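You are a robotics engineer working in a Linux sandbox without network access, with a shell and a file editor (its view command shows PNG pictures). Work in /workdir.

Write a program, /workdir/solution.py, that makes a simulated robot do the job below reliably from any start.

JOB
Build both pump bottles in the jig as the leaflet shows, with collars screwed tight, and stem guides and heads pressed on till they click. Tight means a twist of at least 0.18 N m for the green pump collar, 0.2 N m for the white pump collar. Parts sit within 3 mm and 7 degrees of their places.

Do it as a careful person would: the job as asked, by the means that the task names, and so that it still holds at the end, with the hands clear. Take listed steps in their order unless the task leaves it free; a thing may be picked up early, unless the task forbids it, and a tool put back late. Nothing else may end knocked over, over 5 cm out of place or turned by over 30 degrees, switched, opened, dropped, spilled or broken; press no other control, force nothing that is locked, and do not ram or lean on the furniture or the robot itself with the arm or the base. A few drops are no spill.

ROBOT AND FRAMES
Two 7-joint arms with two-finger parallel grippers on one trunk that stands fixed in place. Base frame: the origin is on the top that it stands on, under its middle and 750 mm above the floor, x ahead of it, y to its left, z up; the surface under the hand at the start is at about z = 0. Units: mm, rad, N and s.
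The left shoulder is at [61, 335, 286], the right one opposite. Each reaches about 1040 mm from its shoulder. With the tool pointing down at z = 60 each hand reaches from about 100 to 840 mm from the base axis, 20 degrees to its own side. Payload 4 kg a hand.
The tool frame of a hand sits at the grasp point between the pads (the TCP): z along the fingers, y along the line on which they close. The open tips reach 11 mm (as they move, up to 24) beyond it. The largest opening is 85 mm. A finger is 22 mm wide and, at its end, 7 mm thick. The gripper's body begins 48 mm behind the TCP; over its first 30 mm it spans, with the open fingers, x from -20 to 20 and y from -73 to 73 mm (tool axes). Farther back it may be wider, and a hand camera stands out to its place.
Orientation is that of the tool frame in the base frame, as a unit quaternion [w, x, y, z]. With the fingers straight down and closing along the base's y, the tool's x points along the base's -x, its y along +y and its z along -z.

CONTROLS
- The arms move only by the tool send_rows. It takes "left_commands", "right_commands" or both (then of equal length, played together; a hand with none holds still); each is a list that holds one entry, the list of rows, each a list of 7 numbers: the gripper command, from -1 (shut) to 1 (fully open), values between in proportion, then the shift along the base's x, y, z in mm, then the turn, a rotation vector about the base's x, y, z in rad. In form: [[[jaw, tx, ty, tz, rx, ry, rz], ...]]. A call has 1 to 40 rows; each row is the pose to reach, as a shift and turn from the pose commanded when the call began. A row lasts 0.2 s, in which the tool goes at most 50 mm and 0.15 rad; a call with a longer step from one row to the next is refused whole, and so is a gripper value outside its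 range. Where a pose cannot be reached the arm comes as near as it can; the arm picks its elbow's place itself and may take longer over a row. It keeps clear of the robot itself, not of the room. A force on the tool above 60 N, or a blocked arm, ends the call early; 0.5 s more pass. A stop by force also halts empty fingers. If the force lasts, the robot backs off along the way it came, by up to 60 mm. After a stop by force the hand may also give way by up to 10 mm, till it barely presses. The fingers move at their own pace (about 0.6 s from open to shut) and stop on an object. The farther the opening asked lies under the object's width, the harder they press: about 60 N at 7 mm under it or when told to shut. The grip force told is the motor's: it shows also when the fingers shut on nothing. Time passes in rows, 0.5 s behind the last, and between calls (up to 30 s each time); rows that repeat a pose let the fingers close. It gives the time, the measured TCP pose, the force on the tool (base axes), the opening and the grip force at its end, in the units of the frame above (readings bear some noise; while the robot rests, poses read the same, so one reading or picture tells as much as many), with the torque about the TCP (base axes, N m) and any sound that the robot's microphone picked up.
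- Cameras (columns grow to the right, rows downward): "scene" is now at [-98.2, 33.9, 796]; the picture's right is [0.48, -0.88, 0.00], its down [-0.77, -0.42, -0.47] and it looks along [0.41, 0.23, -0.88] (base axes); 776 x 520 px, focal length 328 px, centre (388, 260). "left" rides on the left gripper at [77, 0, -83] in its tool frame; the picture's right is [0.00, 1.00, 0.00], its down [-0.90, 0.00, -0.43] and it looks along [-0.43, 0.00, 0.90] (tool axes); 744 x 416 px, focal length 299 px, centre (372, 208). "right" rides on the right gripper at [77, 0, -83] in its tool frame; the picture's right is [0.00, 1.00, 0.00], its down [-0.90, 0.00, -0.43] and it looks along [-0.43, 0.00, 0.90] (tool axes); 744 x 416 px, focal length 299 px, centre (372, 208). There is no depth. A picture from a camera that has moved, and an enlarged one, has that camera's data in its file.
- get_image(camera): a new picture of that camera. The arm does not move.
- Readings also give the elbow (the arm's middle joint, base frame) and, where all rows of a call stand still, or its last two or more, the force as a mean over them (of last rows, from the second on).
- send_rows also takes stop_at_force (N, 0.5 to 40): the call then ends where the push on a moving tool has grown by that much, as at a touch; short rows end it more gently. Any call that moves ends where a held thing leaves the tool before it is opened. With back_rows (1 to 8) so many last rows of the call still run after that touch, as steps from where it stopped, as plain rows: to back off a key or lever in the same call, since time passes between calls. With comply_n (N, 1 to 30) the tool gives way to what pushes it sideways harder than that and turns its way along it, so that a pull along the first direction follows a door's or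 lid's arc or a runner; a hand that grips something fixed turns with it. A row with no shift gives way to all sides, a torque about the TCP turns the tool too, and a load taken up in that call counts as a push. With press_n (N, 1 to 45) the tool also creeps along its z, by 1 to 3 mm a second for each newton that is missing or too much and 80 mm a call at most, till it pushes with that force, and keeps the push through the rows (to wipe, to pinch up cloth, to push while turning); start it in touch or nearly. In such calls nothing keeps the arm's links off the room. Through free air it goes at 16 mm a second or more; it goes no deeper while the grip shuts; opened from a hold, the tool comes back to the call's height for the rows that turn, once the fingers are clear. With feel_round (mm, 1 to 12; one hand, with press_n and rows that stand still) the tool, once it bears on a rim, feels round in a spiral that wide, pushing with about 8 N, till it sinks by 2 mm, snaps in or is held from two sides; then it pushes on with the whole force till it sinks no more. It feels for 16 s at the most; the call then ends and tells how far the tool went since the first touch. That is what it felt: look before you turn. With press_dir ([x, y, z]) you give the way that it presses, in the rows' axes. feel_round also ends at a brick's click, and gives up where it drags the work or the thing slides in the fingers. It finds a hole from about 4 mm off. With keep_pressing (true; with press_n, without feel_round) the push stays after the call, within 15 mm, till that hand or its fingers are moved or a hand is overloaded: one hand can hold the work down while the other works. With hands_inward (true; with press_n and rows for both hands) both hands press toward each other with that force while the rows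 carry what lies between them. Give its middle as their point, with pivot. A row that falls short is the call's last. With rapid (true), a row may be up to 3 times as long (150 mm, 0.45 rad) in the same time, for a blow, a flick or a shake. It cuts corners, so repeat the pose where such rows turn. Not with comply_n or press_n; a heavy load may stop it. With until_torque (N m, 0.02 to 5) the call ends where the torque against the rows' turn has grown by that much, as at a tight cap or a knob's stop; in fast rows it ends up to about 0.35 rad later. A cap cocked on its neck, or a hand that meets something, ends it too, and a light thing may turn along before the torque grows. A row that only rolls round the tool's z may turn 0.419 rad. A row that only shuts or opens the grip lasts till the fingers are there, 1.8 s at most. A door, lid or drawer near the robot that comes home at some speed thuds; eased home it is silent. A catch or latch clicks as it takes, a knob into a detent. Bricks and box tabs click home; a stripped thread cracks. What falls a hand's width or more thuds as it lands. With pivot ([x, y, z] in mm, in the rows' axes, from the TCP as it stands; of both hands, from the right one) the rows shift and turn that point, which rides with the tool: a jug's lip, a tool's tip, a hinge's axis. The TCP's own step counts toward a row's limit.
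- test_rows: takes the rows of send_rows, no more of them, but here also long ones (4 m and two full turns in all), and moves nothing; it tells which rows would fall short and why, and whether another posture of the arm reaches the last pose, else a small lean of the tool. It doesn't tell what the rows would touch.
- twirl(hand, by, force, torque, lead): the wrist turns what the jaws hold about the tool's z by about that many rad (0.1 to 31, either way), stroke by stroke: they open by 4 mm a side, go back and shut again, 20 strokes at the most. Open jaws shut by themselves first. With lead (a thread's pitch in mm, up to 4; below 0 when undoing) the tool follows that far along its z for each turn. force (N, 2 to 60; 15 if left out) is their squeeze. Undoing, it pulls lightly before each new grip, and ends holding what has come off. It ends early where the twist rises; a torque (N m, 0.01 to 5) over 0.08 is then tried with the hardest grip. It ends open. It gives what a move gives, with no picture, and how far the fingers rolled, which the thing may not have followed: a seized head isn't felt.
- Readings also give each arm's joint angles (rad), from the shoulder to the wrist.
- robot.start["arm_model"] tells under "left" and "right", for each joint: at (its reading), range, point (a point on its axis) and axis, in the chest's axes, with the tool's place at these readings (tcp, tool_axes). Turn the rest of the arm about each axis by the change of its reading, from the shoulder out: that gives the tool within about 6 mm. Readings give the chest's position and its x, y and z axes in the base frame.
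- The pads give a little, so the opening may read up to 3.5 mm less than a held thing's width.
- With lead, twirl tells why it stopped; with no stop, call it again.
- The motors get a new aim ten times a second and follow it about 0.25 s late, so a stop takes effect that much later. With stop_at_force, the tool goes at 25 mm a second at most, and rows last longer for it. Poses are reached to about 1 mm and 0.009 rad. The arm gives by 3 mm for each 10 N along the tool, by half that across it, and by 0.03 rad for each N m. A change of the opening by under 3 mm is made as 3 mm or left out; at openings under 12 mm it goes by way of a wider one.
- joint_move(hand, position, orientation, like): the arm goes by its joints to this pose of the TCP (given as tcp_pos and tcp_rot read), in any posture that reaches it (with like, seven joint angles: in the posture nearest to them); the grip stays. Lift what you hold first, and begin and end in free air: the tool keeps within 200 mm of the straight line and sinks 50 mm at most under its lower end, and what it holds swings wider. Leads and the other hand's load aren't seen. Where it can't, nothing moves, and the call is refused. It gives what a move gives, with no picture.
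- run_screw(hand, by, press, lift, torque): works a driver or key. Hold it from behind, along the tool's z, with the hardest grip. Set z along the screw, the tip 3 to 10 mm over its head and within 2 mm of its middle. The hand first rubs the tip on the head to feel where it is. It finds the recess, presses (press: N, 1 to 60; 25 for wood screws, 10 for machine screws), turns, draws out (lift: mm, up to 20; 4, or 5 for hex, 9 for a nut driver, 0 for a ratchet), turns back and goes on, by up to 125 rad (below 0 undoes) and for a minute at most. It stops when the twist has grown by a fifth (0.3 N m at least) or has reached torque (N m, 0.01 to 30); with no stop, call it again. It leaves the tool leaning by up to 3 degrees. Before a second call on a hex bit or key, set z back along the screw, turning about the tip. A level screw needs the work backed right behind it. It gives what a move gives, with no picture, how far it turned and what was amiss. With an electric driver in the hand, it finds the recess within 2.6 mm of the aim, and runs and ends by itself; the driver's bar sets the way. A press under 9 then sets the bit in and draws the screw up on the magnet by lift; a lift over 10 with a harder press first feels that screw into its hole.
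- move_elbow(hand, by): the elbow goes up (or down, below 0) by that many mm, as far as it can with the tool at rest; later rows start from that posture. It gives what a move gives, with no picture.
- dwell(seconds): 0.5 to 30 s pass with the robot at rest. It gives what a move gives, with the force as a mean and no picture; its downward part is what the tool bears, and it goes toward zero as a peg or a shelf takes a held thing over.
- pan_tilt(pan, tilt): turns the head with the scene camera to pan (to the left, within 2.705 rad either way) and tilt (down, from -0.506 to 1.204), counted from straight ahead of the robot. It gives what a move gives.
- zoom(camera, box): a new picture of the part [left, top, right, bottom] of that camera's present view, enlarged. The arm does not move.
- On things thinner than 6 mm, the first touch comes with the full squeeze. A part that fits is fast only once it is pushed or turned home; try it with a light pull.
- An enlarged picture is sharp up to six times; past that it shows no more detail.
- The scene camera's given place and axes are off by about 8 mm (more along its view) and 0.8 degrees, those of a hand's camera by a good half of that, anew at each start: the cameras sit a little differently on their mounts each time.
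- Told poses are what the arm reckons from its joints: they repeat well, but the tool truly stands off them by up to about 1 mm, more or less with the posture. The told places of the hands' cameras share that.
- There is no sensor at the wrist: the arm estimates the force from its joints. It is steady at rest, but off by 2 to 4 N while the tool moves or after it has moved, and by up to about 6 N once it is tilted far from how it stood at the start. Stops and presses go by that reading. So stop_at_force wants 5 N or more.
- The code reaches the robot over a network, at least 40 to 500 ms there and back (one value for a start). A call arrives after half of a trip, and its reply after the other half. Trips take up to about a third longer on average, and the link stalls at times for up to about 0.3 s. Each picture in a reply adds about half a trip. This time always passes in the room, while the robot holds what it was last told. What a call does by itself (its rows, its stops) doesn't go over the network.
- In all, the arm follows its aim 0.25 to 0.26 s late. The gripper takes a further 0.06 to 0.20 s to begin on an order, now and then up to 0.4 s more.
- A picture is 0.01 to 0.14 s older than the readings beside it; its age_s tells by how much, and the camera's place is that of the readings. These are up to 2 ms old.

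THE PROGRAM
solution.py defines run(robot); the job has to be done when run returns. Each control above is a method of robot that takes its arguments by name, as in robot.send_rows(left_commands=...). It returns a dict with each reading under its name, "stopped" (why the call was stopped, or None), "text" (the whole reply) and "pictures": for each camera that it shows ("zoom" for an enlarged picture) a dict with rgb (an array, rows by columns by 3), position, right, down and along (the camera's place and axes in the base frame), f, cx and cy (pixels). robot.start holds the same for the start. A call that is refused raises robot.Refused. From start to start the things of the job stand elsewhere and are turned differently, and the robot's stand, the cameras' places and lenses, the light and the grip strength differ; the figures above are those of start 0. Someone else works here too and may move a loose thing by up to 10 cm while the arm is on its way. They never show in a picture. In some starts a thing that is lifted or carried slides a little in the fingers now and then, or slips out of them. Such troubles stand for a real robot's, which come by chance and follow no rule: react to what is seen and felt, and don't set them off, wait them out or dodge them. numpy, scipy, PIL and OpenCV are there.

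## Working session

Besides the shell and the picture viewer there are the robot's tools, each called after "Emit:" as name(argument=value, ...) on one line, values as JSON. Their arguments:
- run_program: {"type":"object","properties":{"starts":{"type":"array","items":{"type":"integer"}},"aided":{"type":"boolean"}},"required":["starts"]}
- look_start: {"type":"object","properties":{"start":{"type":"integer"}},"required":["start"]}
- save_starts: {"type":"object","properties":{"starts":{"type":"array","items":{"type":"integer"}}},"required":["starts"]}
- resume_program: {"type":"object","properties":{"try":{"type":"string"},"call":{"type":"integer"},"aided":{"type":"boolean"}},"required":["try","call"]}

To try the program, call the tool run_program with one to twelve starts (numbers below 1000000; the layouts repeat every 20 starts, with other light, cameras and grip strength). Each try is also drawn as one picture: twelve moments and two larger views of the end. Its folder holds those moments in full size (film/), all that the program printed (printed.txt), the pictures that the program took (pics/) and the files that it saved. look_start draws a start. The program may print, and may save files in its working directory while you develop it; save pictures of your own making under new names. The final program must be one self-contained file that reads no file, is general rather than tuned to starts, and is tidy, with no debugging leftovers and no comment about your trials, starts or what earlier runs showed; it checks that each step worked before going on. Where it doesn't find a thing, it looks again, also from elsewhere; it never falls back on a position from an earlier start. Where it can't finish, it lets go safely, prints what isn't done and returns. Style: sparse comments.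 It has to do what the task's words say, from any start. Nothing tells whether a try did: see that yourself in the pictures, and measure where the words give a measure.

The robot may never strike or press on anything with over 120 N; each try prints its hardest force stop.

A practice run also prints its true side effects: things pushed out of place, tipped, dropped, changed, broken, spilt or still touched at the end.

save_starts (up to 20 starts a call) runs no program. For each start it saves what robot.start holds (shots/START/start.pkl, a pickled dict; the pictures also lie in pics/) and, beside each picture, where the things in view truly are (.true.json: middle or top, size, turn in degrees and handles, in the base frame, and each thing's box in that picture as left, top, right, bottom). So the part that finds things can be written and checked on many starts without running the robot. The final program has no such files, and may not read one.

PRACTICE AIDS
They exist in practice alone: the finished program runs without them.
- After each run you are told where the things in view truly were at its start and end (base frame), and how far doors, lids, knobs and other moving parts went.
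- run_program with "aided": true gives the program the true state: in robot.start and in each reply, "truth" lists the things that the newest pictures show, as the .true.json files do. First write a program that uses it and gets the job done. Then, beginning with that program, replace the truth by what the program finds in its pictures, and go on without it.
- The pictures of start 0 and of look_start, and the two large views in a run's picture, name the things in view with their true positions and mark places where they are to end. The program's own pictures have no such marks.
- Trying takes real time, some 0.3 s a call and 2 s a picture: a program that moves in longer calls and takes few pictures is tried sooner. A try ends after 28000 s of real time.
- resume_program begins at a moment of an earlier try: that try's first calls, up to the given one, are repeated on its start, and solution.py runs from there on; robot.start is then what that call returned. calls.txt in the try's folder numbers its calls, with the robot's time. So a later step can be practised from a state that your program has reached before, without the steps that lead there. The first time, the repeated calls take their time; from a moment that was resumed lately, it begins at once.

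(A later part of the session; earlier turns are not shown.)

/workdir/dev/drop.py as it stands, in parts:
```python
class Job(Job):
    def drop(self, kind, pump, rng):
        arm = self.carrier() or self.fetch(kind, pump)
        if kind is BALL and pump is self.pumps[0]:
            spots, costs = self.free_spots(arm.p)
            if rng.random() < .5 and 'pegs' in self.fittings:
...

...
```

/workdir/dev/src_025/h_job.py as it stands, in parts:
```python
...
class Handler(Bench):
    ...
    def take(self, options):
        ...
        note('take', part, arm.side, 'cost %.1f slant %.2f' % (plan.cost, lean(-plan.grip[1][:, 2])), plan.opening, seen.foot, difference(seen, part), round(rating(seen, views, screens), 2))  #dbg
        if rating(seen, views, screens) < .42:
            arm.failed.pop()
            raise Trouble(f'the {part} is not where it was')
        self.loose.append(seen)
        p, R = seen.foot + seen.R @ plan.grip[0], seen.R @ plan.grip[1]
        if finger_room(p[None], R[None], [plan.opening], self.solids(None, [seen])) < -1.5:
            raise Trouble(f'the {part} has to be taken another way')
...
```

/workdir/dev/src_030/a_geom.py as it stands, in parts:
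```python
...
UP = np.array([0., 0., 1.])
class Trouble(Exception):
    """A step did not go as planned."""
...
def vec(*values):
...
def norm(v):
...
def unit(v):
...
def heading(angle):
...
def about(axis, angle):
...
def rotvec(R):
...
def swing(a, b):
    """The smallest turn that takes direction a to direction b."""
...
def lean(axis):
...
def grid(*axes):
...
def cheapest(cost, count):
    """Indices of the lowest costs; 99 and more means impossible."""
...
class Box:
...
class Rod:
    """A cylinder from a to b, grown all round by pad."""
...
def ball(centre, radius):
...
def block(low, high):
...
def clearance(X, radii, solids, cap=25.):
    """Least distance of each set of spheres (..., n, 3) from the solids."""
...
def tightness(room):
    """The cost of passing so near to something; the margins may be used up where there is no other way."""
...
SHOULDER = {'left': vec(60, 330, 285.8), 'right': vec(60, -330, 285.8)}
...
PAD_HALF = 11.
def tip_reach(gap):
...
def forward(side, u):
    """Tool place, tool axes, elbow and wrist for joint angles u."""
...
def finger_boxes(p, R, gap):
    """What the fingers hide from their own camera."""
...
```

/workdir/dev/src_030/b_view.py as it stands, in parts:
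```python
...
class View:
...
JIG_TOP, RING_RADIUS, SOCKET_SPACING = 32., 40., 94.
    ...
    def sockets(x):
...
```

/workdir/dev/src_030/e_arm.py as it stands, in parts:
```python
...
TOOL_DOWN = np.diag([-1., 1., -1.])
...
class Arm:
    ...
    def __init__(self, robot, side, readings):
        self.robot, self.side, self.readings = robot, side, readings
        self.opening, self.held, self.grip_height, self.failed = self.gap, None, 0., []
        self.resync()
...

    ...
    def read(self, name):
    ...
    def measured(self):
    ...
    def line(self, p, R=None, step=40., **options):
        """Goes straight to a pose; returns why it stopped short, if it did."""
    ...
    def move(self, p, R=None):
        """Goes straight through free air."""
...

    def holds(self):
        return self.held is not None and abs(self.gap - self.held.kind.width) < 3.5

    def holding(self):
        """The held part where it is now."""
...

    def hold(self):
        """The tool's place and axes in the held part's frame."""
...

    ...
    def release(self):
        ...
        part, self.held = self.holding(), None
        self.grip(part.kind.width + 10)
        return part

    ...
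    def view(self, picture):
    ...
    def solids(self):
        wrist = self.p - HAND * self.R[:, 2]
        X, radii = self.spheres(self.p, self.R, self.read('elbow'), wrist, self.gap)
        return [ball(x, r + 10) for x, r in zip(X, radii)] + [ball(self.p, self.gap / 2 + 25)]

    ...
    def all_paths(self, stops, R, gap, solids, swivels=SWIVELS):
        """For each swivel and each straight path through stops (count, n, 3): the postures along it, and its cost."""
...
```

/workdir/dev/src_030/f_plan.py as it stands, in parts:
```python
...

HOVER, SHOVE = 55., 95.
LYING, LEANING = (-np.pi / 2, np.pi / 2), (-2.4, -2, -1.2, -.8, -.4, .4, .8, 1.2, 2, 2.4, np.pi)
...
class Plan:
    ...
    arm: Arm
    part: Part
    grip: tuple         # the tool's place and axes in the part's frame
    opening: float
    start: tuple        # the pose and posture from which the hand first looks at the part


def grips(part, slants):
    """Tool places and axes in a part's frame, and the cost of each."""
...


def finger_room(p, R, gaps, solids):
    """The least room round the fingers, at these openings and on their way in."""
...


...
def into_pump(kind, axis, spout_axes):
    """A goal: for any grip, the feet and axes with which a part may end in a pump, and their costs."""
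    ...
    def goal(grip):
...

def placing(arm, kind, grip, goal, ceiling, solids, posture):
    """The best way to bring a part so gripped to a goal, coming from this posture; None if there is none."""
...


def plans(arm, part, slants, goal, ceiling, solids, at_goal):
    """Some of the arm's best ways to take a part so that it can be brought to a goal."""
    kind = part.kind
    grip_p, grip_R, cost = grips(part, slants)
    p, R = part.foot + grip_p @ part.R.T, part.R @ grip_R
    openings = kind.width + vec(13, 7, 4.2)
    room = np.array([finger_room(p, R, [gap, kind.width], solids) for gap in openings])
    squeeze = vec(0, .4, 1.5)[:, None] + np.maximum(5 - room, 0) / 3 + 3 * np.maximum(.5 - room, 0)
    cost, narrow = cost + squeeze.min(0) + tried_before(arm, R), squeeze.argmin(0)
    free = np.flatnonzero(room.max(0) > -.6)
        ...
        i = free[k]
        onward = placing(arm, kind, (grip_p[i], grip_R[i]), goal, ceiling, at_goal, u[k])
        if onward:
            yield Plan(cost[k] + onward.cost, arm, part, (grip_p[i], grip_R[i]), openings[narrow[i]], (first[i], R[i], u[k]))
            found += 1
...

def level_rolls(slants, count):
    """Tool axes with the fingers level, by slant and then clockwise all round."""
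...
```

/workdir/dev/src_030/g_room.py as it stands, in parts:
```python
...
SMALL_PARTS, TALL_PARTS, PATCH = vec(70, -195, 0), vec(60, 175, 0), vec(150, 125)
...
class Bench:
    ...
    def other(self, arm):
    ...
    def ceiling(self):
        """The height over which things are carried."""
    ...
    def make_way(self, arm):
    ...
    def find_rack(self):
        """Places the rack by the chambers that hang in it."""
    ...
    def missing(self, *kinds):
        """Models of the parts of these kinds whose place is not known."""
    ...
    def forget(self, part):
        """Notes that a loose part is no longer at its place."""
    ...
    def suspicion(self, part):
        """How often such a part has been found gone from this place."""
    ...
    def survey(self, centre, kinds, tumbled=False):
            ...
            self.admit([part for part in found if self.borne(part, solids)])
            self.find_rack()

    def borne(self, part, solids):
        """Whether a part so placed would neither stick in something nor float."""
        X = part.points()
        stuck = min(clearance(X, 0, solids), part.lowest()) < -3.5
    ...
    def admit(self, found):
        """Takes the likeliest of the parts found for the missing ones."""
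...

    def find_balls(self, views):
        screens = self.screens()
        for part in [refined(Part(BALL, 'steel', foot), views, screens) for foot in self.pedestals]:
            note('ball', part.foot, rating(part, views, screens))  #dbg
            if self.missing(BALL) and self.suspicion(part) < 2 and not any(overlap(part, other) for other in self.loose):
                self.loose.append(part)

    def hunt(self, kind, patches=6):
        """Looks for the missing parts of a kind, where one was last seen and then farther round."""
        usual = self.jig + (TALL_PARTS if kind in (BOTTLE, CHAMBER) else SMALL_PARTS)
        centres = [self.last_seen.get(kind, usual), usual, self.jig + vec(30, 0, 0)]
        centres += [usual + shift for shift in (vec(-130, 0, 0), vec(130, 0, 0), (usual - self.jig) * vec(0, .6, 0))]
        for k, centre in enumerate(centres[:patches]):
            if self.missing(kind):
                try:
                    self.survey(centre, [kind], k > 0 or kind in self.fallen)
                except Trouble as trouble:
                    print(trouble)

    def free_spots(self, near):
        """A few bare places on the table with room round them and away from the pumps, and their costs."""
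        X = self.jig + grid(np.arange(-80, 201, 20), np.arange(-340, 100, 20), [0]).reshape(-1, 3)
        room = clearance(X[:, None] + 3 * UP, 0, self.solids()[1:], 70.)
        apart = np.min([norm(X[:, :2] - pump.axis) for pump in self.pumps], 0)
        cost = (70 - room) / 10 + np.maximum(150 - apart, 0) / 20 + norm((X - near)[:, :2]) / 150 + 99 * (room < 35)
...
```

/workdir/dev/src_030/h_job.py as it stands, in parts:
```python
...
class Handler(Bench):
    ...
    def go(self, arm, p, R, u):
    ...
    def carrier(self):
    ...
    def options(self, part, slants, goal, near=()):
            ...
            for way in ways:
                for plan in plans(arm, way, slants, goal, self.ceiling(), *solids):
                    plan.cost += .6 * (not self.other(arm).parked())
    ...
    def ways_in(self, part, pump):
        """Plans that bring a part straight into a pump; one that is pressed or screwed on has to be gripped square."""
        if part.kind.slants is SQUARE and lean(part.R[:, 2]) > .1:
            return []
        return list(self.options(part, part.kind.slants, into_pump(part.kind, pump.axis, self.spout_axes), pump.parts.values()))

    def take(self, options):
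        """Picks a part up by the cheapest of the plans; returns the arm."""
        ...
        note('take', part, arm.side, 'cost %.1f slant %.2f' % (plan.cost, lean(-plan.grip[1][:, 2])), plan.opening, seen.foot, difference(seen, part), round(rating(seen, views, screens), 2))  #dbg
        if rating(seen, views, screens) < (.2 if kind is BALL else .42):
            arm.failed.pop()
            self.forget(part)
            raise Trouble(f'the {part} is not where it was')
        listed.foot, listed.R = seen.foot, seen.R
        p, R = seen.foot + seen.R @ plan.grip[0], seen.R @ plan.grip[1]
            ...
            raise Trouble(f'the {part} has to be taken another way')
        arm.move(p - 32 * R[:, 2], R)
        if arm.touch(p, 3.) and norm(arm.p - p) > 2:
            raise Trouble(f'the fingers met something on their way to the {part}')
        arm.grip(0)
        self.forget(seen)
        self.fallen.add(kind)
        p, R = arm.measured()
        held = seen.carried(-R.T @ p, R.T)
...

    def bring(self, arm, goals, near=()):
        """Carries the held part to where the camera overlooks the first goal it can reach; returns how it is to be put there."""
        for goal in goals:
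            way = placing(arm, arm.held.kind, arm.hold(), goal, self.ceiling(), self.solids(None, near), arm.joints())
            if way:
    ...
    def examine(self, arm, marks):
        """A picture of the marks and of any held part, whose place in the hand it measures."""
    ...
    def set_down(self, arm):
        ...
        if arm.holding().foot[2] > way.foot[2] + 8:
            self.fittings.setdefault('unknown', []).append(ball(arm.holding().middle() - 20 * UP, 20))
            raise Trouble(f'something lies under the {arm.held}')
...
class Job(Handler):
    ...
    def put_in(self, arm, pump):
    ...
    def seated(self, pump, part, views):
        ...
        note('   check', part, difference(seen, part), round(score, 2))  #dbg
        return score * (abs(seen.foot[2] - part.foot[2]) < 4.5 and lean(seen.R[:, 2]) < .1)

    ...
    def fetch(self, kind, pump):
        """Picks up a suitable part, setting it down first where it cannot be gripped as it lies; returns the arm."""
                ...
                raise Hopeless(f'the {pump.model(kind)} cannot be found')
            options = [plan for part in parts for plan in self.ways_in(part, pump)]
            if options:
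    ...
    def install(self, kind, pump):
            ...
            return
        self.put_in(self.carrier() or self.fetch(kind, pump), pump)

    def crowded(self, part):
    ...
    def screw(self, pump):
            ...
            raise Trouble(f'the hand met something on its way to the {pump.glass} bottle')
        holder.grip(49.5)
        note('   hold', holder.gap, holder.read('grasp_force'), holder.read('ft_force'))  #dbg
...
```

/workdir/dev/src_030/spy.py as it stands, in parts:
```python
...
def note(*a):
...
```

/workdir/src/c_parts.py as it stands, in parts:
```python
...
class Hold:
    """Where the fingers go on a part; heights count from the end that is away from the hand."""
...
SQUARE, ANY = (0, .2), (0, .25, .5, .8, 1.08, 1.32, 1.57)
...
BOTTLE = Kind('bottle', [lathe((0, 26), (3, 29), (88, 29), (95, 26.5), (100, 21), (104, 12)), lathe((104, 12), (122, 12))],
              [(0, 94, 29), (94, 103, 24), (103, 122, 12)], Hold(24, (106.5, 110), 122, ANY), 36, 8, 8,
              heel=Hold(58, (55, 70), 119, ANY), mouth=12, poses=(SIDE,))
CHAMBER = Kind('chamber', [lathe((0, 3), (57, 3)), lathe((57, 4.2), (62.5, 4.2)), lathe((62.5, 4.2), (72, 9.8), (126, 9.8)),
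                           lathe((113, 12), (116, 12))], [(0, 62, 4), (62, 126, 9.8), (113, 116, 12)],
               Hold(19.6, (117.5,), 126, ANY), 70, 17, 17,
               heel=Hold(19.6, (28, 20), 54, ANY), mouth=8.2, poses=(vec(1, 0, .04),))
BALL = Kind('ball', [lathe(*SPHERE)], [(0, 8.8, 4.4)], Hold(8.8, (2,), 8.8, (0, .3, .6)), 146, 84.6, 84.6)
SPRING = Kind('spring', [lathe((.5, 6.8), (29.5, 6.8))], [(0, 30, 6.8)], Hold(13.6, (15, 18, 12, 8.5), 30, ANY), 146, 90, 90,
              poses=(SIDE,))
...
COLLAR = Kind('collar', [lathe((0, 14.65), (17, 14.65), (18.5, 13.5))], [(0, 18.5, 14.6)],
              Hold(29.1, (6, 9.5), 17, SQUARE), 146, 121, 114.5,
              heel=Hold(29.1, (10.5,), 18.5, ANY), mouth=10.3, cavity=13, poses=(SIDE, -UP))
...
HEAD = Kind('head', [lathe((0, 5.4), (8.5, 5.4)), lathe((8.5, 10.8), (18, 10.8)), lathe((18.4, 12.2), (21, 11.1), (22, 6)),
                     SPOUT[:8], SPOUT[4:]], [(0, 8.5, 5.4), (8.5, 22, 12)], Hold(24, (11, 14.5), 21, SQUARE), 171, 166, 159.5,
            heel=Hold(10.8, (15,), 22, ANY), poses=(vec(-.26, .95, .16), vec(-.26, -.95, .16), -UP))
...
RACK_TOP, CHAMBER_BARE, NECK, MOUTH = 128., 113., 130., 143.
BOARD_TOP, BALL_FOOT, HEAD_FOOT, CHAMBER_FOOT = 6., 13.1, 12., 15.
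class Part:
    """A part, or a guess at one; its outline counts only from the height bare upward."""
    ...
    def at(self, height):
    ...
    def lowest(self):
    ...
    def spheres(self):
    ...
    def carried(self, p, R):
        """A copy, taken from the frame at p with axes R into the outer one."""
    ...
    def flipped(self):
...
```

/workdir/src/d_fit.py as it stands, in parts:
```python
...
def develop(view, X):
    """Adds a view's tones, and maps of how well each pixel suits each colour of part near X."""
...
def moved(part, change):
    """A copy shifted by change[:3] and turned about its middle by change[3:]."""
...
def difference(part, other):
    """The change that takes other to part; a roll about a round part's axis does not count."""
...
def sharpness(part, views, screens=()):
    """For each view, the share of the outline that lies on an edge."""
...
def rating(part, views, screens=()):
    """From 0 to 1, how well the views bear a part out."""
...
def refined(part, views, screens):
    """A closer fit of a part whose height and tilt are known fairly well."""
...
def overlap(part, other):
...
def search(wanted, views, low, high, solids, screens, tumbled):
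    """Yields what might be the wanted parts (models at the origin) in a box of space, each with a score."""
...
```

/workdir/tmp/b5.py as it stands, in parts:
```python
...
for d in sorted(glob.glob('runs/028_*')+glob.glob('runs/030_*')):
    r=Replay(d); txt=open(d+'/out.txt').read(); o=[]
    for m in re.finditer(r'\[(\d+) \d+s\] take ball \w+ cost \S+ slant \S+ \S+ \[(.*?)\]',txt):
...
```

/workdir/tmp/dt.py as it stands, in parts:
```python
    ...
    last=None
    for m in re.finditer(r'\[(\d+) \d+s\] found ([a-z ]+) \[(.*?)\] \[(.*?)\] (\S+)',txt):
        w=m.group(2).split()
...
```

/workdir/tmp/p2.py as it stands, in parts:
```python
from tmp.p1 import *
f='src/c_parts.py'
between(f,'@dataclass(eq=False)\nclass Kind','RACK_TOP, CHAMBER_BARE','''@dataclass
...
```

```bash
cd /workdir && cat > tmp/p3.py <<'E'
from tmp.p1 import *
f='src/c_parts.py'
sub(f,"Hold(24, (106.5, 110), 122, ANY)","Hold(24, (106.5, 110), 122, ANY[:5])")
sub(f,"Hold(19.6, (117.5,), 126, ANY)","Hold(19.6, (117.5,), 126, ANY[:5])")

f='src/f_plan.py'
sub(f,'''    part: Part
    grip: tuple         # the tool's place and axes in the part's frame
''','''    part: Part
    hold: Hold
    grip: tuple         # the tool's place and axes in the part's frame
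''')
between(f,'def grips(','def finger_room','''def ball_grips(slants):
    """A ball can also be taken by a corner of the pads."""
    spin, slant, aside = grid(np.arange(24) * np.pi / 12, slants, [0, -7, 7]).reshape(-1, 3).T
    R = about(2, spin) @ TOOL_DOWN @ about(1, slant)
    p = (BALL.hold.levels[0] + 5) * UP - (tip_reach(BALL.width) - 5) * R[:, :, 2] + aside[:, None] * R[:, :, 0]
    return p, R, 1 + 3 * abs(slant) + abs(aside) / 5


def grips(part, hold, slants):
    """Tool places and axes in a part's frame, and the cost of each."""
    slants, by_heel = sorted({sign * slant for slant in slants for sign in (-1, 1)}), hold is part.kind.heel
    if part.kind is BALL:
        return ball_grips(slants)
    axes = (part.flipped() if by_heel else part).R
    across = np.cross(UP, axes[:, 2]) if lean(axes[:, 2]) > .05 else vec(0, 1, 0)
    spins = [0, np.pi] if hold is HEAD.hold else np.arctan2(*(across @ axes)[1::-1]) + np.arange(24) * np.pi / 12
    spin, slant, rank, depth = grid(spins, slants, range(len(hold.levels)), [1.5, 3, 5]).reshape(-1, 4).T
    cos, sin = np.cos(slant) + 1e-9, abs(np.sin(slant)) + 1e-9
    height = np.take(hold.levels, rank.astype(int)) + depth * cos + PAD_HALF * sin - 5 * (cos + sin - 1)
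    above = np.minimum(hold.top - height, PAD_HALF / sin)
    touch = above + np.minimum(depth / cos, PAD_HALF / sin)
    R = about(2, spin) @ TOOL_DOWN @ about(1, slant)
    p = height[:, None] * UP - (tip_reach(hold.width) - depth)[:, None] * R[:, :, 2]
    tilt = lean(-(axes @ R)[:, :, 2])
    cost = 1.5 * abs(slant) + .7 * tilt + .3 * rank + np.maximum(12 - touch, 0) / 10 + np.maximum(4 - depth - above * cos, 0) / 2
    useful = (touch > 5) & (tilt < 1.15) & ((slant != 0) | (depth == 3))
    if by_heel:
        p, R, cost = part.kind.height * UP + p @ about(0, np.pi), about(0, np.pi) @ R, cost + tilt - 1.5 * abs(slant)
        useful &= R[:, 2, 0] < .3       # the camera must leave the part's top to the other hand
    return p[useful], R[useful], cost[useful]


''')
sub(f,'''def plans(arm, part, slants, goal, ceiling, solids, at_goal):
    """Some of the arm's best ways to take a part so that it can be brought to a goal."""
    kind = part.kind
    grip_p, grip_R, cost = grips(part, slants)
    p, R = part.foot + grip_p @ part.R.T, part.R @ grip_R
    openings = kind.width + vec(13, 7, 4.2)
    room = np.array([finger_room(p, R, [gap, kind.width], solids) for gap in openings])
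    squeeze = vec(0, .4, 1.5)[:, None] + np.maximum(5 - room, 0) / 3 + 3 * np.maximum(.5 - room, 0)
''','''def plans(arm, part, hold, slants, goal, ceiling, solids, at_goal):
    """Some of the arm's best ways to take a part so that it can be brought to a goal."""
    grip_p, grip_R, cost = grips(part, hold, slants)
    p, R = part.foot + grip_p @ part.R.T, part.R @ grip_R
    openings = hold.width + vec(13, 7, 4.2)
    room = np.array([finger_room(p, R, [gap, hold.width], solids) for gap in openings])
    squeeze = vec(0, .4, 1.5)[:, None] + np.maximum(5 - room, 0) / 3 + np.maximum(1.8 - room, 0) + 2 * np.maximum(.5 - room, 0)
''')
sub(f,'placing(arm, kind, (grip_p[i], grip_R[i]), goal, ceiling, at_goal, u[k])','placing(arm, part.kind, (grip_p[i], grip_R[i]), goal, ceiling, at_goal, u[k])')
sub(f,'Plan(cost[k] + onward.cost, arm, part, (grip_p[i]','Plan(cost[k] + onward.cost, arm, part, hold, (grip_p[i]')
sub(f,'''def placing(arm''','''def held_out(taker):
    """A goal: in mid-air, with the top toward the other arm."""
    azimuth, rise = grid(np.sign(SHOULDER[taker.side][1]) * vec(1, 1.57, 2.15), [-.6, 0, .6, 1.2]).reshape(-1, 2).T
    axes = heading(azimuth) * np.cos(rise)[:, None] + np.outer(np.sin(rise), UP)
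    turns = (swing(UP, axes)[:, None] @ about(2, np.arange(12) * np.pi / 6)).reshape(-1, 3, 3)
    return lambda grip: (MEETING - turns @ grip[0] - 40 * turns[:, :, 2], turns, np.zeros(len(turns)))


def placing(arm''')
sub(f,'HOVER, SHOVE = 55., 95.','HOVER, SHOVE, APART, MEETING = 55., 95., 100., vec(350, 0, 370)')
sub(f,'''def level_rolls(''','''def handovers(giver, taker, goal, ceiling, solids, at_goal):
    """Ways to pass a part on toward a goal: the cost, where the giver offers it, where the taker starts, and its grip."""
    kind, grasp = giver.held.kind, giver.grasp()
    feet, turns, _ = held_out(taker)(grasp)

    def side_of(arm, grip, gap):
        p, R = feet + turns @ grip[0], turns @ grip[1]
        (u,), (cost,) = arm.all_paths(np.stack([p - APART * R[:, :, 2], p]), R, gap, solids, [0.])
        return p, R, u, cost, arm.spheres(*forward(arm.side, u[-1]), gap)
    offer_p, offer_R, offer_u, offer_cost, (centres, sizes) = side_of(giver, grasp, giver.gap)
    for slant in kind.hold.slants[:4]:
        grip_p, grip_R, grip_cost = grips(Part(kind, giver.held.colour), kind.hold, [slant])
        room = finger_room(grip_p, grip_R, [kind.width + 13, kind.width], finger_boxes(*grasp, giver.gap))
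        grip_cost = grip_cost + np.maximum(6 - room, 0) / 2 + 99 * (room < .5)
        for i in cheapest(grip_cost, 6)[0]:
            grip = grip_p[i], grip_R[i]
            p, R, u, cost, (X, radii) = side_of(taker, grip, kind.width + 13)
            cost = cost + offer_cost + tightness((norm(X[:, :, None] - centres[:, None]) - radii[:, None] - sizes).min((1, 2)) - 10)
            for j in cheapest(cost, 1)[0]:
                onward = placing(taker, kind, grip, goal, ceiling, at_goal, u[-1, j])
                yield (grip_cost[i] + cost[j] + (onward.cost if onward else 20), (offer_p[j], offer_R[j], offer_u[-1, j]),
                       (p[j] - APART * R[j, :, 2], R[j], u[0, j]), grip)


def level_rolls(''')

f='src/e_arm.py'
sub(f,"self.opening, self.held, self.grip_height, self.failed = self.gap, None, 0., []","self.opening, self.failed = self.gap, []\n        self.held, self.hold, self.grip_height = None, None, 0.")
sub(f,'''    def holds(self):
        return self.held is not None and abs(self.gap - self.held.kind.width) < 3.5
''','''    def clasp(self, part, hold):
        """Shuts the fingers on a part, which squares it between them."""
        self.grip(hold.width - 8.5 if hold is BOTTLE.heel else 0)
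        p, R = self.measured()
        held = part.carried(-R.T @ p, R.T)
        squared = rotvec(swing(held.R[:, 2], unit(held.R[:, 2] * vec(1, 0, 1))))
        self.held, self.hold = moved(held, np.r_[0, -held.middle()[1], 0, squared]), hold
        self.grip_height = self.grasp()[0][2]
        note('   gap', self.gap, self.read('grasp_force'), held.middle())  #dbg

    def holds(self):
        return self.held is not None and abs(self.gap - self.hold.width) < 3.5
''')
sub(f,'    def hold(self):','    def grasp(self):')
sub(f,'self.grip(part.kind.width + 10)','self.grip(self.hold.width + 10)')
sub(f,"self.read('elbow'), wrist, self.gap)","self.read('elbow'), wrist, self.gap, self.held)")

f='src/g_room.py'
sub(f,'''            self.find_rack()

    def borne''','''            self.find_rack()
        if tumbled and self.missing(BALL) and BALL in kinds:
            self.find_strays(views, centre)

    def borne''')
between(f,'    def find_balls(','    def hunt(','''    def find_balls(self, views):
        screens = self.screens()
        for part in [refined(Part(BALL, 'steel', foot), views, screens) for foot in self.pedestals]:
            note('ball', part.foot, rating(part, views, screens))  #dbg
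            likely = rating(part, views, screens) >= .25 * self.suspicion(part)
            if self.missing(BALL) and likely and not any(overlap(part, other) for other in self.loose):
                self.loose.append(part)

    def find_strays(self, views, centre):
        """Looks for balls that have rolled over the table, the board or the jig."""
        X = vec(*centre[:2], BALL.height / 2) + grid(*[np.arange(-half, half, 1.5) for half in PATCH + 60], [0]).reshape(-1, 3)
        for name, top in (('parts board', BOARD_TOP), ('jig', JIG_TOP)):
            X[clearance(X[:, None], 0, self.fittings[name]) < 0] += top * UP
        X = X[clearance(X[:, None], 0, self.solids()) > 2.5]
        scores, found = ball_scores(views, X, self.screens()), []
        for _ in range(5):
            near = norm(X - X[scores.argmax()]) < 10
            middle = np.average(X[near], 0, np.maximum(scores[near] - .8 * scores.max(), 1e-9))
            found.append(Part(BALL, 'steel', middle - BALL.height / 2 * UP))
            found[-1].score, scores[near] = 1.8 * min(scores.max(), .5), 0
        note('strays', [(part.foot, round(part.score, 2)) for part in found])  #dbg
        self.admit(found)

''')
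sub(f,'''        usual = self.jig + (TALL_PARTS if kind in (BOTTLE, CHAMBER) else SMALL_PARTS)
        centres = [self.last_seen.get(kind, usual), usual, self.jig + vec(30, 0, 0)]
        centres += [usual + shift for shift in (vec(-130, 0, 0), vec(130, 0, 0), (usual - self.jig) * vec(0, .6, 0))]
''','''        usual, opposite = self.jig + ([TALL_PARTS, SMALL_PARTS] if kind in (BOTTLE, CHAMBER) else [SMALL_PARTS, TALL_PARTS])
        centres = [self.last_seen.get(kind, usual), usual, self.jig + vec(30, 0, 0)]
        centres += [usual + shift for shift in (vec(-130, 0, 0), vec(130, 0, 0), (usual - self.jig) * vec(0, .6, 0))]
        centres += [opposite, self.jig + vec(-130, 60, 0)]
''')
sub(f,'def hunt(self, kind, patches=6):','def hunt(self, kind, patches=8):')

f='src/h_job.py'
sub(f,'arm.hold()','arm.grasp()',2)
sub(f,'plans(arm, way, slants, goal,','plans(arm, way, part.kind.hold, slants, goal,')
sub(f,'''        if part.kind.slants is SQUARE and lean(part.R[:, 2]) > .1:
            return []
        return list(self.options(part, part.kind.slants, into_pump(part.kind, pump.axis, self.spout_axes), pump.parts.values()))
''','''        slants = part.kind.hold.slants
        if slants is SQUARE and lean(part.R[:, 2]) > .1:
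            return []
        return list(self.options(part, slants, into_pump(part.kind, pump.axis, self.spout_axes), pump.parts.values()))

    def ways_round(self, part, pump):
        """Plans that take a fallen part by its heel, so that the other hand can have its top."""
        heel, solids = part.kind.heel, self.solids(None, [part])
        for arm in self.arms if heel and lean(part.R[:, 2]) > 1.1 else []:
            for plan in plans(arm, part, heel, heel.slants, held_out(self.other(arm)), self.ceiling(), solids, solids):
                plan.cost += 4 + norm(SHOULDER[self.other(arm).side][:2] - pump.axis) / 300
                yield plan
''')
sub(f,'''        if rating(seen, views, screens) < (.2 if kind is BALL else .42):
            arm.failed.pop()
            self.forget(part)
            raise Trouble(f'the {part} is not where it was')
''','''        if rating(seen, views, screens) < .42:
            arm.failed.pop()
            self.forget(part)
            raise Trouble(f'the {part} is not where it was')
        if kind.cavity: note('   rims', sharpness(seen, views, screens), sharpness(refined(seen.flipped(), views, screens), views, screens))  #dbg
''')
between(f,'        arm.move(p - 32 * R[:, 2], R)','    def bring(','''        self.reach(arm, p, R, part)
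        arm.clasp(seen, plan.hold)
        self.forget(seen)
        self.fallen.add(kind)
        arm.holding()
        arm.line(arm.p + 25 * UP, step=6.)
        self.rise(arm)
        arm.holding()
        return arm

    def reach(self, arm, p, R, part):
        """Brings the open fingers round a part, the last stretch by feel."""
        arm.move(p - 32 * R[:, 2], R)
        if arm.touch(p, 3.) and norm(arm.p - p) > 2:
            raise Trouble(f'the fingers met something on their way to the {part}')

    def hand_over(self, giver, pump):
        """Passes a part that is held by its heel to the other hand; returns that arm."""
        taker, kind = self.other(giver), giver.held.kind
        self.make_way(giver)
        options = list(handovers(giver, taker, into_pump(kind, pump.axis, self.spout_axes), self.ceiling(),
                                 self.solids(), self.solids(None, pump.parts.values())))
        if not options:
            raise Trouble(f'the {giver.held} cannot be passed to the other hand')
        cost, offer, start, grip = min(options, key=lambda option: option[0])
        note('hand over', giver.held, giver.side, round(cost, 1), offer[0], offer[1][:, 2], start[1][:, 2], grip[0])  #dbg
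        self.go(giver, *offer)
        self.examine(giver, [])
        taker.grip(kind.width + 13)
        self.go(taker, *start)
        part = giver.holding()
        try:
            self.reach(taker, part.foot + part.R @ grip[0], part.R @ grip[1], part)
            taker.clasp(part, kind.hold)
            note('   forces', giver.read('ft_force'), taker.read('ft_force'), giver.gap)  #dbg
        finally:
            empty, hold = (giver, kind.heel) if taker.holds() else (taker, kind.hold)
            empty.held = None
            empty.grip(hold.width + 13)
            empty.line(empty.p - APART * empty.R[:, 2], step=20.)
        taker.holding()
        return taker

''')
sub(f,"append(ball(arm.holding().middle() - 20 * UP, 20))","append(Rod(arm.holding().middle() * vec(1, 1, 0), arm.holding().foot, 20))")
sub(f,'''            arm.grip(0)
            p, R = arm.measured()
            arm.held = part.carried(-R.T @ p, R.T)
''','''            arm.clasp(part, arm.hold)
''')
sub(f,"return score * (abs(seen.foot[2] - part.foot[2]) < 4.5 and lean(seen.R[:, 2]) < .1)","height, tilt = (6, .2) if part.kind is COLLAR else (4.5, .1)\n        return score * (abs(seen.foot[2] - part.foot[2]) < height and lean(seen.R[:, 2]) < tilt)")
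sub(f,"for plan in self.ways_in(part, pump)]","for plan in (*self.ways_in(part, pump), *self.ways_round(part, pump))]")
sub(f,"        self.put_in(self.carrier() or self.fetch(kind, pump), pump)\n","        arm = self.carrier() or self.fetch(kind, pump)\n        self.put_in(self.hand_over(arm, pump) if arm.hold is kind.heel else arm, pump)\n")
sub(f,"holder.grip(49.5)","holder.grip(BOTTLE.heel.width - 8.5)")
E
python3 -m tmp.p3 && sh mk.sh dev && cat tmp/sim.py | head -60
```

```text
2273 lines
"""kinematic dry run of dev/s1 on the saved starts (no pictures)"""
from tmp.rp import *
import tmp.rp as m
class Dry:
    class Refused(Exception): pass
    def __init__(s,i):
        s.start=pickle.load(open(f'shots/{i}/start.pkl','rb')); s.log=[]; s.t=0; s.n=0; s.s=dict(s.start)
    def joint_move(s,hand,position,orientation,like):
        u=vec(*like)*JOINT_SIGNS[hand]; s.t+=1+2*abs(vec(*like)-s.s[hand+'_joint angles']).max(); s.n+=1
        r={hand+'_tcp_pos':position,hand+'_tcp_rot':orientation,hand+'_joint angles':like,hand+'_elbow':forward(hand,u)[2],'stopped':None}; s.s.update(r); return r
if __name__=='__main__':
  m.note=lambda *a:None
  for i in range(20):
    r=Dry(i); b=Bench(r); b.find_jig(); o=[]
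    try:
      for arm,c,d in ((b.right,vec(50,-195,15),290),(b.left,vec(50,185,80),330)):
        b.make_way(arm); roll=np.pi/2 if arm is b.left else -np.pi/2
        for way,shift in ((1,-115),(1,55),(-1,55),(-1,-115)):
            arm.vantage(b.jig+vec(0,shift,32),235,UP,[way*roll],b.solids(arm)); C=arm.R@arm.mount; o.append('%d/%d'%(np.degrees(np.arctan2(C[1,0],C[0,0])),np.degrees(lean(-C[:,2]))))
        o.append('|')
        for az in np.radians([-45,45,135,-135]):
            arm.vantage(b.jig+c,d,unit(UP+.55*heading(az)),[0,np.pi],b.solids(arm)); e=arm.p+arm.R@CAMERA_PLACE-b.jig-c; o.append('(%d,%d)'%tuple(e[:2]))
    except Trouble as e: o.append(str(e))
    print(i,r.n,int(r.t),' '.join(o))
```

```bash
cd /workdir && cat > tmp/ts.py <<'E'
# re-run the tumbled search on recorded views: python3 -m tmp.ts RUN kind...
from tmp.rp import *
import tmp.rp as m
m.note=lambda *a:None
ims=[]
for d in sorted(glob.glob('runs/%s*'%sys.argv[1])):
    r=Replay(d); txt=open(d+'/out.txt').read(); txt=txt[txt.index('DROP'):]; seen=set()
    for g in re.finditer(r'\[(\d+) \d+s\] found ([a-z ]+) \[(.*?)\] \[(.*?)\] (\S+)',txt):
        w=g.group(2).split()
        if w[-1] not in sys.argv[2:]: continue
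        i=int(g.group(1)); p=vec(*g.group(3).split()); a=vec(*g.group(4).split())
        V=[r.view(z) for z in [z for z in r.zooms() if z<=i][-4:]]
        T=[t for v in V for t in v.truth or [] if all(x in t['name'] for x in w) and t['centre'][0]<620]
        if not T: continue
        t=min(T,key=lambda t:norm(p-t['centre'])); c=vec(*t['centre'])
        if tuple(c//4) in seen: continue
        seen.add(tuple(c//4)); kind=KINDS[w[-1]]
        V=[develop(v,c) for v in V]
        model=Part(kind,w[0] if len(w)>1 else 'steel' if kind is SPRING else 'cream',bare=CHAMBER_BARE*(kind is CHAMBER))
        along=unit(r.sockets[0]-r.sockets[1]); jig=Box(r.sockets.mean(0)*vec(1,1,.5),np.stack([np.cross(along,UP),along,UP],1),(50.5,90.5,16))
        h=40+kind.height/2; t0=time.time()
        F=sorted(search([model],V,vec(*c[:2]-h,1),vec(*c[:2]+h,100),[block((-300,-1200,-200),(1200,1200,0)),jig],[jig],True),key=lambda q:-q.score)
        def mid(q): return q.at(kind.height/2)+12.5*q.R[:,0]*(kind is HEAD)
        F=[q for q in F if norm(mid(q)-c)<20 and q.lowest()>-3.5]
        desc=lambda q:'%.2f tilt %.0f err %.1f low %.1f'%(q.score,np.degrees(lean(q.R[:,2])),norm(mid(q)-c),q.lowest())
        rival=[q for q in F if norm(difference(q,F[0])[3:])>.5][:1]
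        print(d[-3:],i,' '.join(w),'true',c,'tilt',t['tilt'],'| old tilt %.0f %s'%(np.degrees(lean(a)),g.group(5)),'| new',*map(desc,F[:1]),'| rival',*map(desc,rival),'%.0fs'%(time.time()-t0),flush=True)
        if F: ims.append(np.hstack([cv2.resize(crop(draw(v,F[:1],up=3),v,c,kind.height/2+22,3),(180,180)) for v in V]))
if ims: montage(ims,2,720,'tmp/a_%s.png'%sys.argv[2])
E
export OMP_NUM_THREADS=1; (python3 -m tmp.ts 029 head collar guide > tmp/ts1.txt 2>&1 &  python3 -m tmp.ts 029 piston chamber bottle > tmp/ts2.txt 2>&1; wait); cat tmp/ts1.txt tmp/ts2.txt
```

```text
216 62 green head true [461.  55.  14.] tilt 80 | old tilt 81 0.8 | new 0.87 tilt 81 err 2.1 low 6.0 | rival 0.53 tilt 180 err 9.6 low 12.0 5s
216 78 green head true [495.  64.  11.] tilt 178 | old tilt 180 0.91 | new 0.98 tilt 180 err 1.3 low 0.0 | rival 0.60 tilt 81 err 4.5 low -0.0 5s
216 92 green head true [521. 147.  11.] tilt 178 | old tilt 180 0.86 | new 0.93 tilt 180 err 2.1 low -0.0 | rival 0.68 tilt 81 err 3.9 low -0.0 4s
216 116 green head true [494. 232.  11.] tilt 178 | old tilt 64 0.61 | new 0.79 tilt 180 err 1.6 low -0.0 | rival 0.71 tilt 180 err 9.8 low -0.0 4s
216 167 green collar true [373. 189.   9.] tilt 180 | old tilt 180 0.91 | new 0.97 tilt 180 err 2.0 low 0.0 | rival 0.87 tilt 0 err 1.9 low 0.0 4s
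216 182 green collar true [394. 275.   9.] tilt 180 | old tilt 0 0.85 | new 0.88 tilt 180 err 1.3 low -0.0 | rival 0.84 tilt 0 err 1.3 low -0.0 3s
217 61 white head true [444. 128.  10.] tilt 80 | old tilt 76 0.77 | new 0.79 tilt 81 err 2.2 low -0.0 | rival 0.68 tilt 71 err 16.9 low -2.4 4s
217 77 white head true [387. 131.  11.] tilt 80 | old tilt 69 0.71 | new 0.70 tilt 66 err 1.6 low -0.1 | rival 0.50 tilt 180 err 13.4 low 6.0 6s
217 77 white guide true [371. 114.  12.] tilt 0 | old tilt 90 0.46 | new 0.70 tilt 0 err 0.9 low 6.0 | rival 0.55 tilt 180 err 1.3 low 6.0 3s
217 165 green collar true [ 312. -121.    9.] tilt 180 | old tilt 0 0.87 | new 0.94 tilt 180 err 0.6 low -0.0 | rival 0.87 tilt 0 err 0.8 low 0.0 3s
217 217 green guide true [373.  57.  12.] tilt 0 | old tilt 0 0.81 | new 0.96 tilt 0 err 0.6 low 6.0 | rival 0.75 tilt 180 err 0.6 low 6.0 3s
218 61 white head true [440. 164.  13.] tilt 172 | old tilt 172 0.88 | new 0.88 tilt 180 err 2.6 low 0.0 | rival 0.53 tilt 164 err 7.6 low -1.5 4s
218 76 white head true [528. 186.  11.] tilt 178 | old tilt 180 0.9 | new 0.95 tilt 180 err 0.4 low -0.0 | rival 0.43 tilt 180 err 10.5 low -0.0 6s
218 131 white head true [506. 258.  11.] tilt 178 | old tilt 180 0.87 | new 0.91 tilt 180 err 0.6 low -0.0 | rival 0.55 tilt 81 err 4.8 low 0.0 5s
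218 158 green collar true [345.  56.  15.] tilt 0 | old tilt 0 0.8 | new 0.95 tilt 0 err 0.4 low 6.0 | rival 0.76 tilt 180 err 0.5 low 6.0 3s
218 215 green guide true [264. 136.  10.] tilt 25 | old tilt 156 0.91 | new 0.91 tilt 24 err 0.8 low -0.6 | rival 0.82 tilt 39 err 1.1 low -2.5 3s
219 95 white head true [432. 110.  13.] tilt 80 | old tilt 58 0.45 | new 0.52 tilt 38 err 2.7 low 4.0 | rival 0.51 tilt 180 err 10.6 low 12.0 4s
219 173 green collar true [372.  24.  15.] tilt 0 | old tilt 0 0.82 | new 0.97 tilt 0 err 0.4 low 6.0 | rival 0.77 tilt 180 err 0.4 low 6.0 3s
219 224 green guide true [409.  83.  12.] tilt 0 | old tilt 0 0.81 | new 0.96 tilt 0 err 0.6 low 6.0 | rival 0.77 tilt 180 err 0.5 low 6.0 3s
229 62 green head true [278.  71.  18.] tilt 156 | old tilt 158 0.78 | new 0.71 tilt 180 err 2.9 low 6.0 | rival 0.63 tilt 20 err 13.5 low -3.4 5s
229 117 green collar true [317. 182.  41.] tilt 0 | old tilt 0 0.97 | new 0.96 tilt 0 err 0.7 low 32.0 | rival 0.84 tilt 180 err 0.7 low 32.0 4s
229 176 green guide true [437. 312.   6.] tilt 0 | old tilt 0 0.83 | new 0.98 tilt 0 err 0.5 low 0.0 | rival 0.80 tilt 180 err 0.6 low 0.0 3s
235 61 white head true [313. 119.  12.] tilt 80 | old tilt 49 0.6 | new 0.78 tilt 77 err 1.1 low -0.6 | rival 0.55 tilt 180 err 7.3 low 6.0 5s
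235 83 white head true [314. 121.  12.] tilt 80 | old tilt 51 0.48 | new 0.67 tilt 81 err 2.4 low 6.0 | rival 0.63 tilt 53 err 3.2 low -0.3 6s
235 171 white collar true [244.  44.  15.] tilt 0 | old tilt 0 0.8 | new 0.79 tilt 0 err 0.8 low 6.0 | rival 0.64 tilt 180 err 1.1 low 6.0 3s
235 209 white guide true [470. 159.   6.] tilt 0 | old tilt 0 0.91 | new 0.91 tilt 0 err 0.4 low -0.0 | rival 0.72 tilt 180 err 0.4 low 0.0 3s
235 232 white guide true [465. 142.   6.] tilt 0 | old tilt 0 0.92 | new 0.92 tilt 0 err 0.8 low 0.0 | rival 0.74 tilt 144 err 2.8 low -2.5 3s
217 258 piston true [339.  54.  33.] tilt 0 | old tilt 0 0.74 | new 0.90 tilt 0 err 0.7 low 6.0 | rival 5s
217 339 chamber true [429. 482.  78.] tilt 0 | old tilt 0 0.78 | new | rival 5s
217 380 brown bottle true [334. 488.  67.] tilt 0 | old tilt 0 0.71 | new 0.85 tilt 0 err 0.9 low 6.0 | rival 0.10 tilt 126 err 19.7 low 21.7 4s
218 269 piston true [298. 127.  12.] tilt 97 | old tilt 96 0.7 | new 0.72 tilt 97 err 0.9 low 6.0 | rival 5s
218 351 chamber true [411. 476.  78.] tilt 0 | old tilt 0 0.77 | new | rival 1s
218 391 blue bottle true [305. 425.  35.] tilt 89 | old tilt 90 0.54 | new 0.55 tilt 90 err 6.0 low 0.0 | rival 0.31 tilt 90 err 8.4 low -0.0 5s
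219 274 piston true [372.  33.  12.] tilt 97 | old tilt 99 0.83 | new 0.90 tilt 97 err 0.7 low 6.0 | rival 0.40 tilt 97 err 1.1 low 6.0 4s
219 282 piston true [288.  34.  12.] tilt 97 | old tilt 98 0.86 | new 0.93 tilt 97 err 1.3 low 6.0 | rival 0.42 tilt 97 err 1.3 low 6.0 4s
219 462 chamber true [390. 478.  78.] tilt 0 | old tilt 0 0.76 | new | rival 0s
219 502 blue bottle true [225. 456.  67.] tilt 0 | old tilt 0 0.66 | new 0.65 tilt 0 err 1.1 low 6.0 | rival 5s
219 502 brown bottle true [280. 425.  35.] tilt 89 | old tilt 90 0.63 | new 0.61 tilt 90 err 6.2 low -0.0 | rival 5s
229 218 piston true [361. 174.   6.] tilt 97 | old tilt 97 0.83 | new 0.89 tilt 97 err 0.6 low 0.0 | rival 0.46 tilt 97 err 0.8 low 0.0 5s
229 301 chamber true [359. 376.  12.] tilt 88 | old tilt 88 0.65 | new 0.59 tilt 88 err 2.0 low 0.0 | rival 6s
229 311 chamber true [430. 419.  78.] tilt 0 | old tilt 0 0.72 | new | rival 5s
229 351 brown bottle true [284. 265.  63.] tilt 69 | old tilt 90 0.51 | new 0.48 tilt 90 err 9.7 low 32.0 | rival 0.33 tilt 69 err 15.4 low 28.2 5s
235 272 piston true [285. 137.   9.] tilt 87 | old tilt 89 0.74 | new 0.76 tilt 97 err 2.5 low -0.0 | rival 0.50 tilt 97 err 2.6 low -0.0 4s
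235 282 piston true [377.  15.  33.] tilt 0 | old tilt 0 0.69 | new 0.84 tilt 0 err 0.5 low 6.0 | rival 0.30 tilt 35 err 9.9 low 7.7 4s
235 364 chamber true [301. 366.  10.] tilt 89 | old tilt 88 0.5 | new 0.49 tilt 88 err 0.4 low -0.0 | rival 5s
235 374 chamber true [345. 410.  78.] tilt 0 | old tilt 0 0.73 | new | rival 4s
235 435 blue bottle true [221. 437.  67.] tilt 0 | old tilt 0 0.47 | new 0.47 tilt 0 err 0.8 low 6.0 | rival 0.14 tilt 103 err 10.4 low 42.5 5s
235 443 brown bottle true [165. 347.  28.] tilt 90 | old tilt 120 0.49 | new 0.81 tilt 90 err 2.0 low -0.0 | rival 0.62 tilt 90 err 14.0 low -0.0 5s
```

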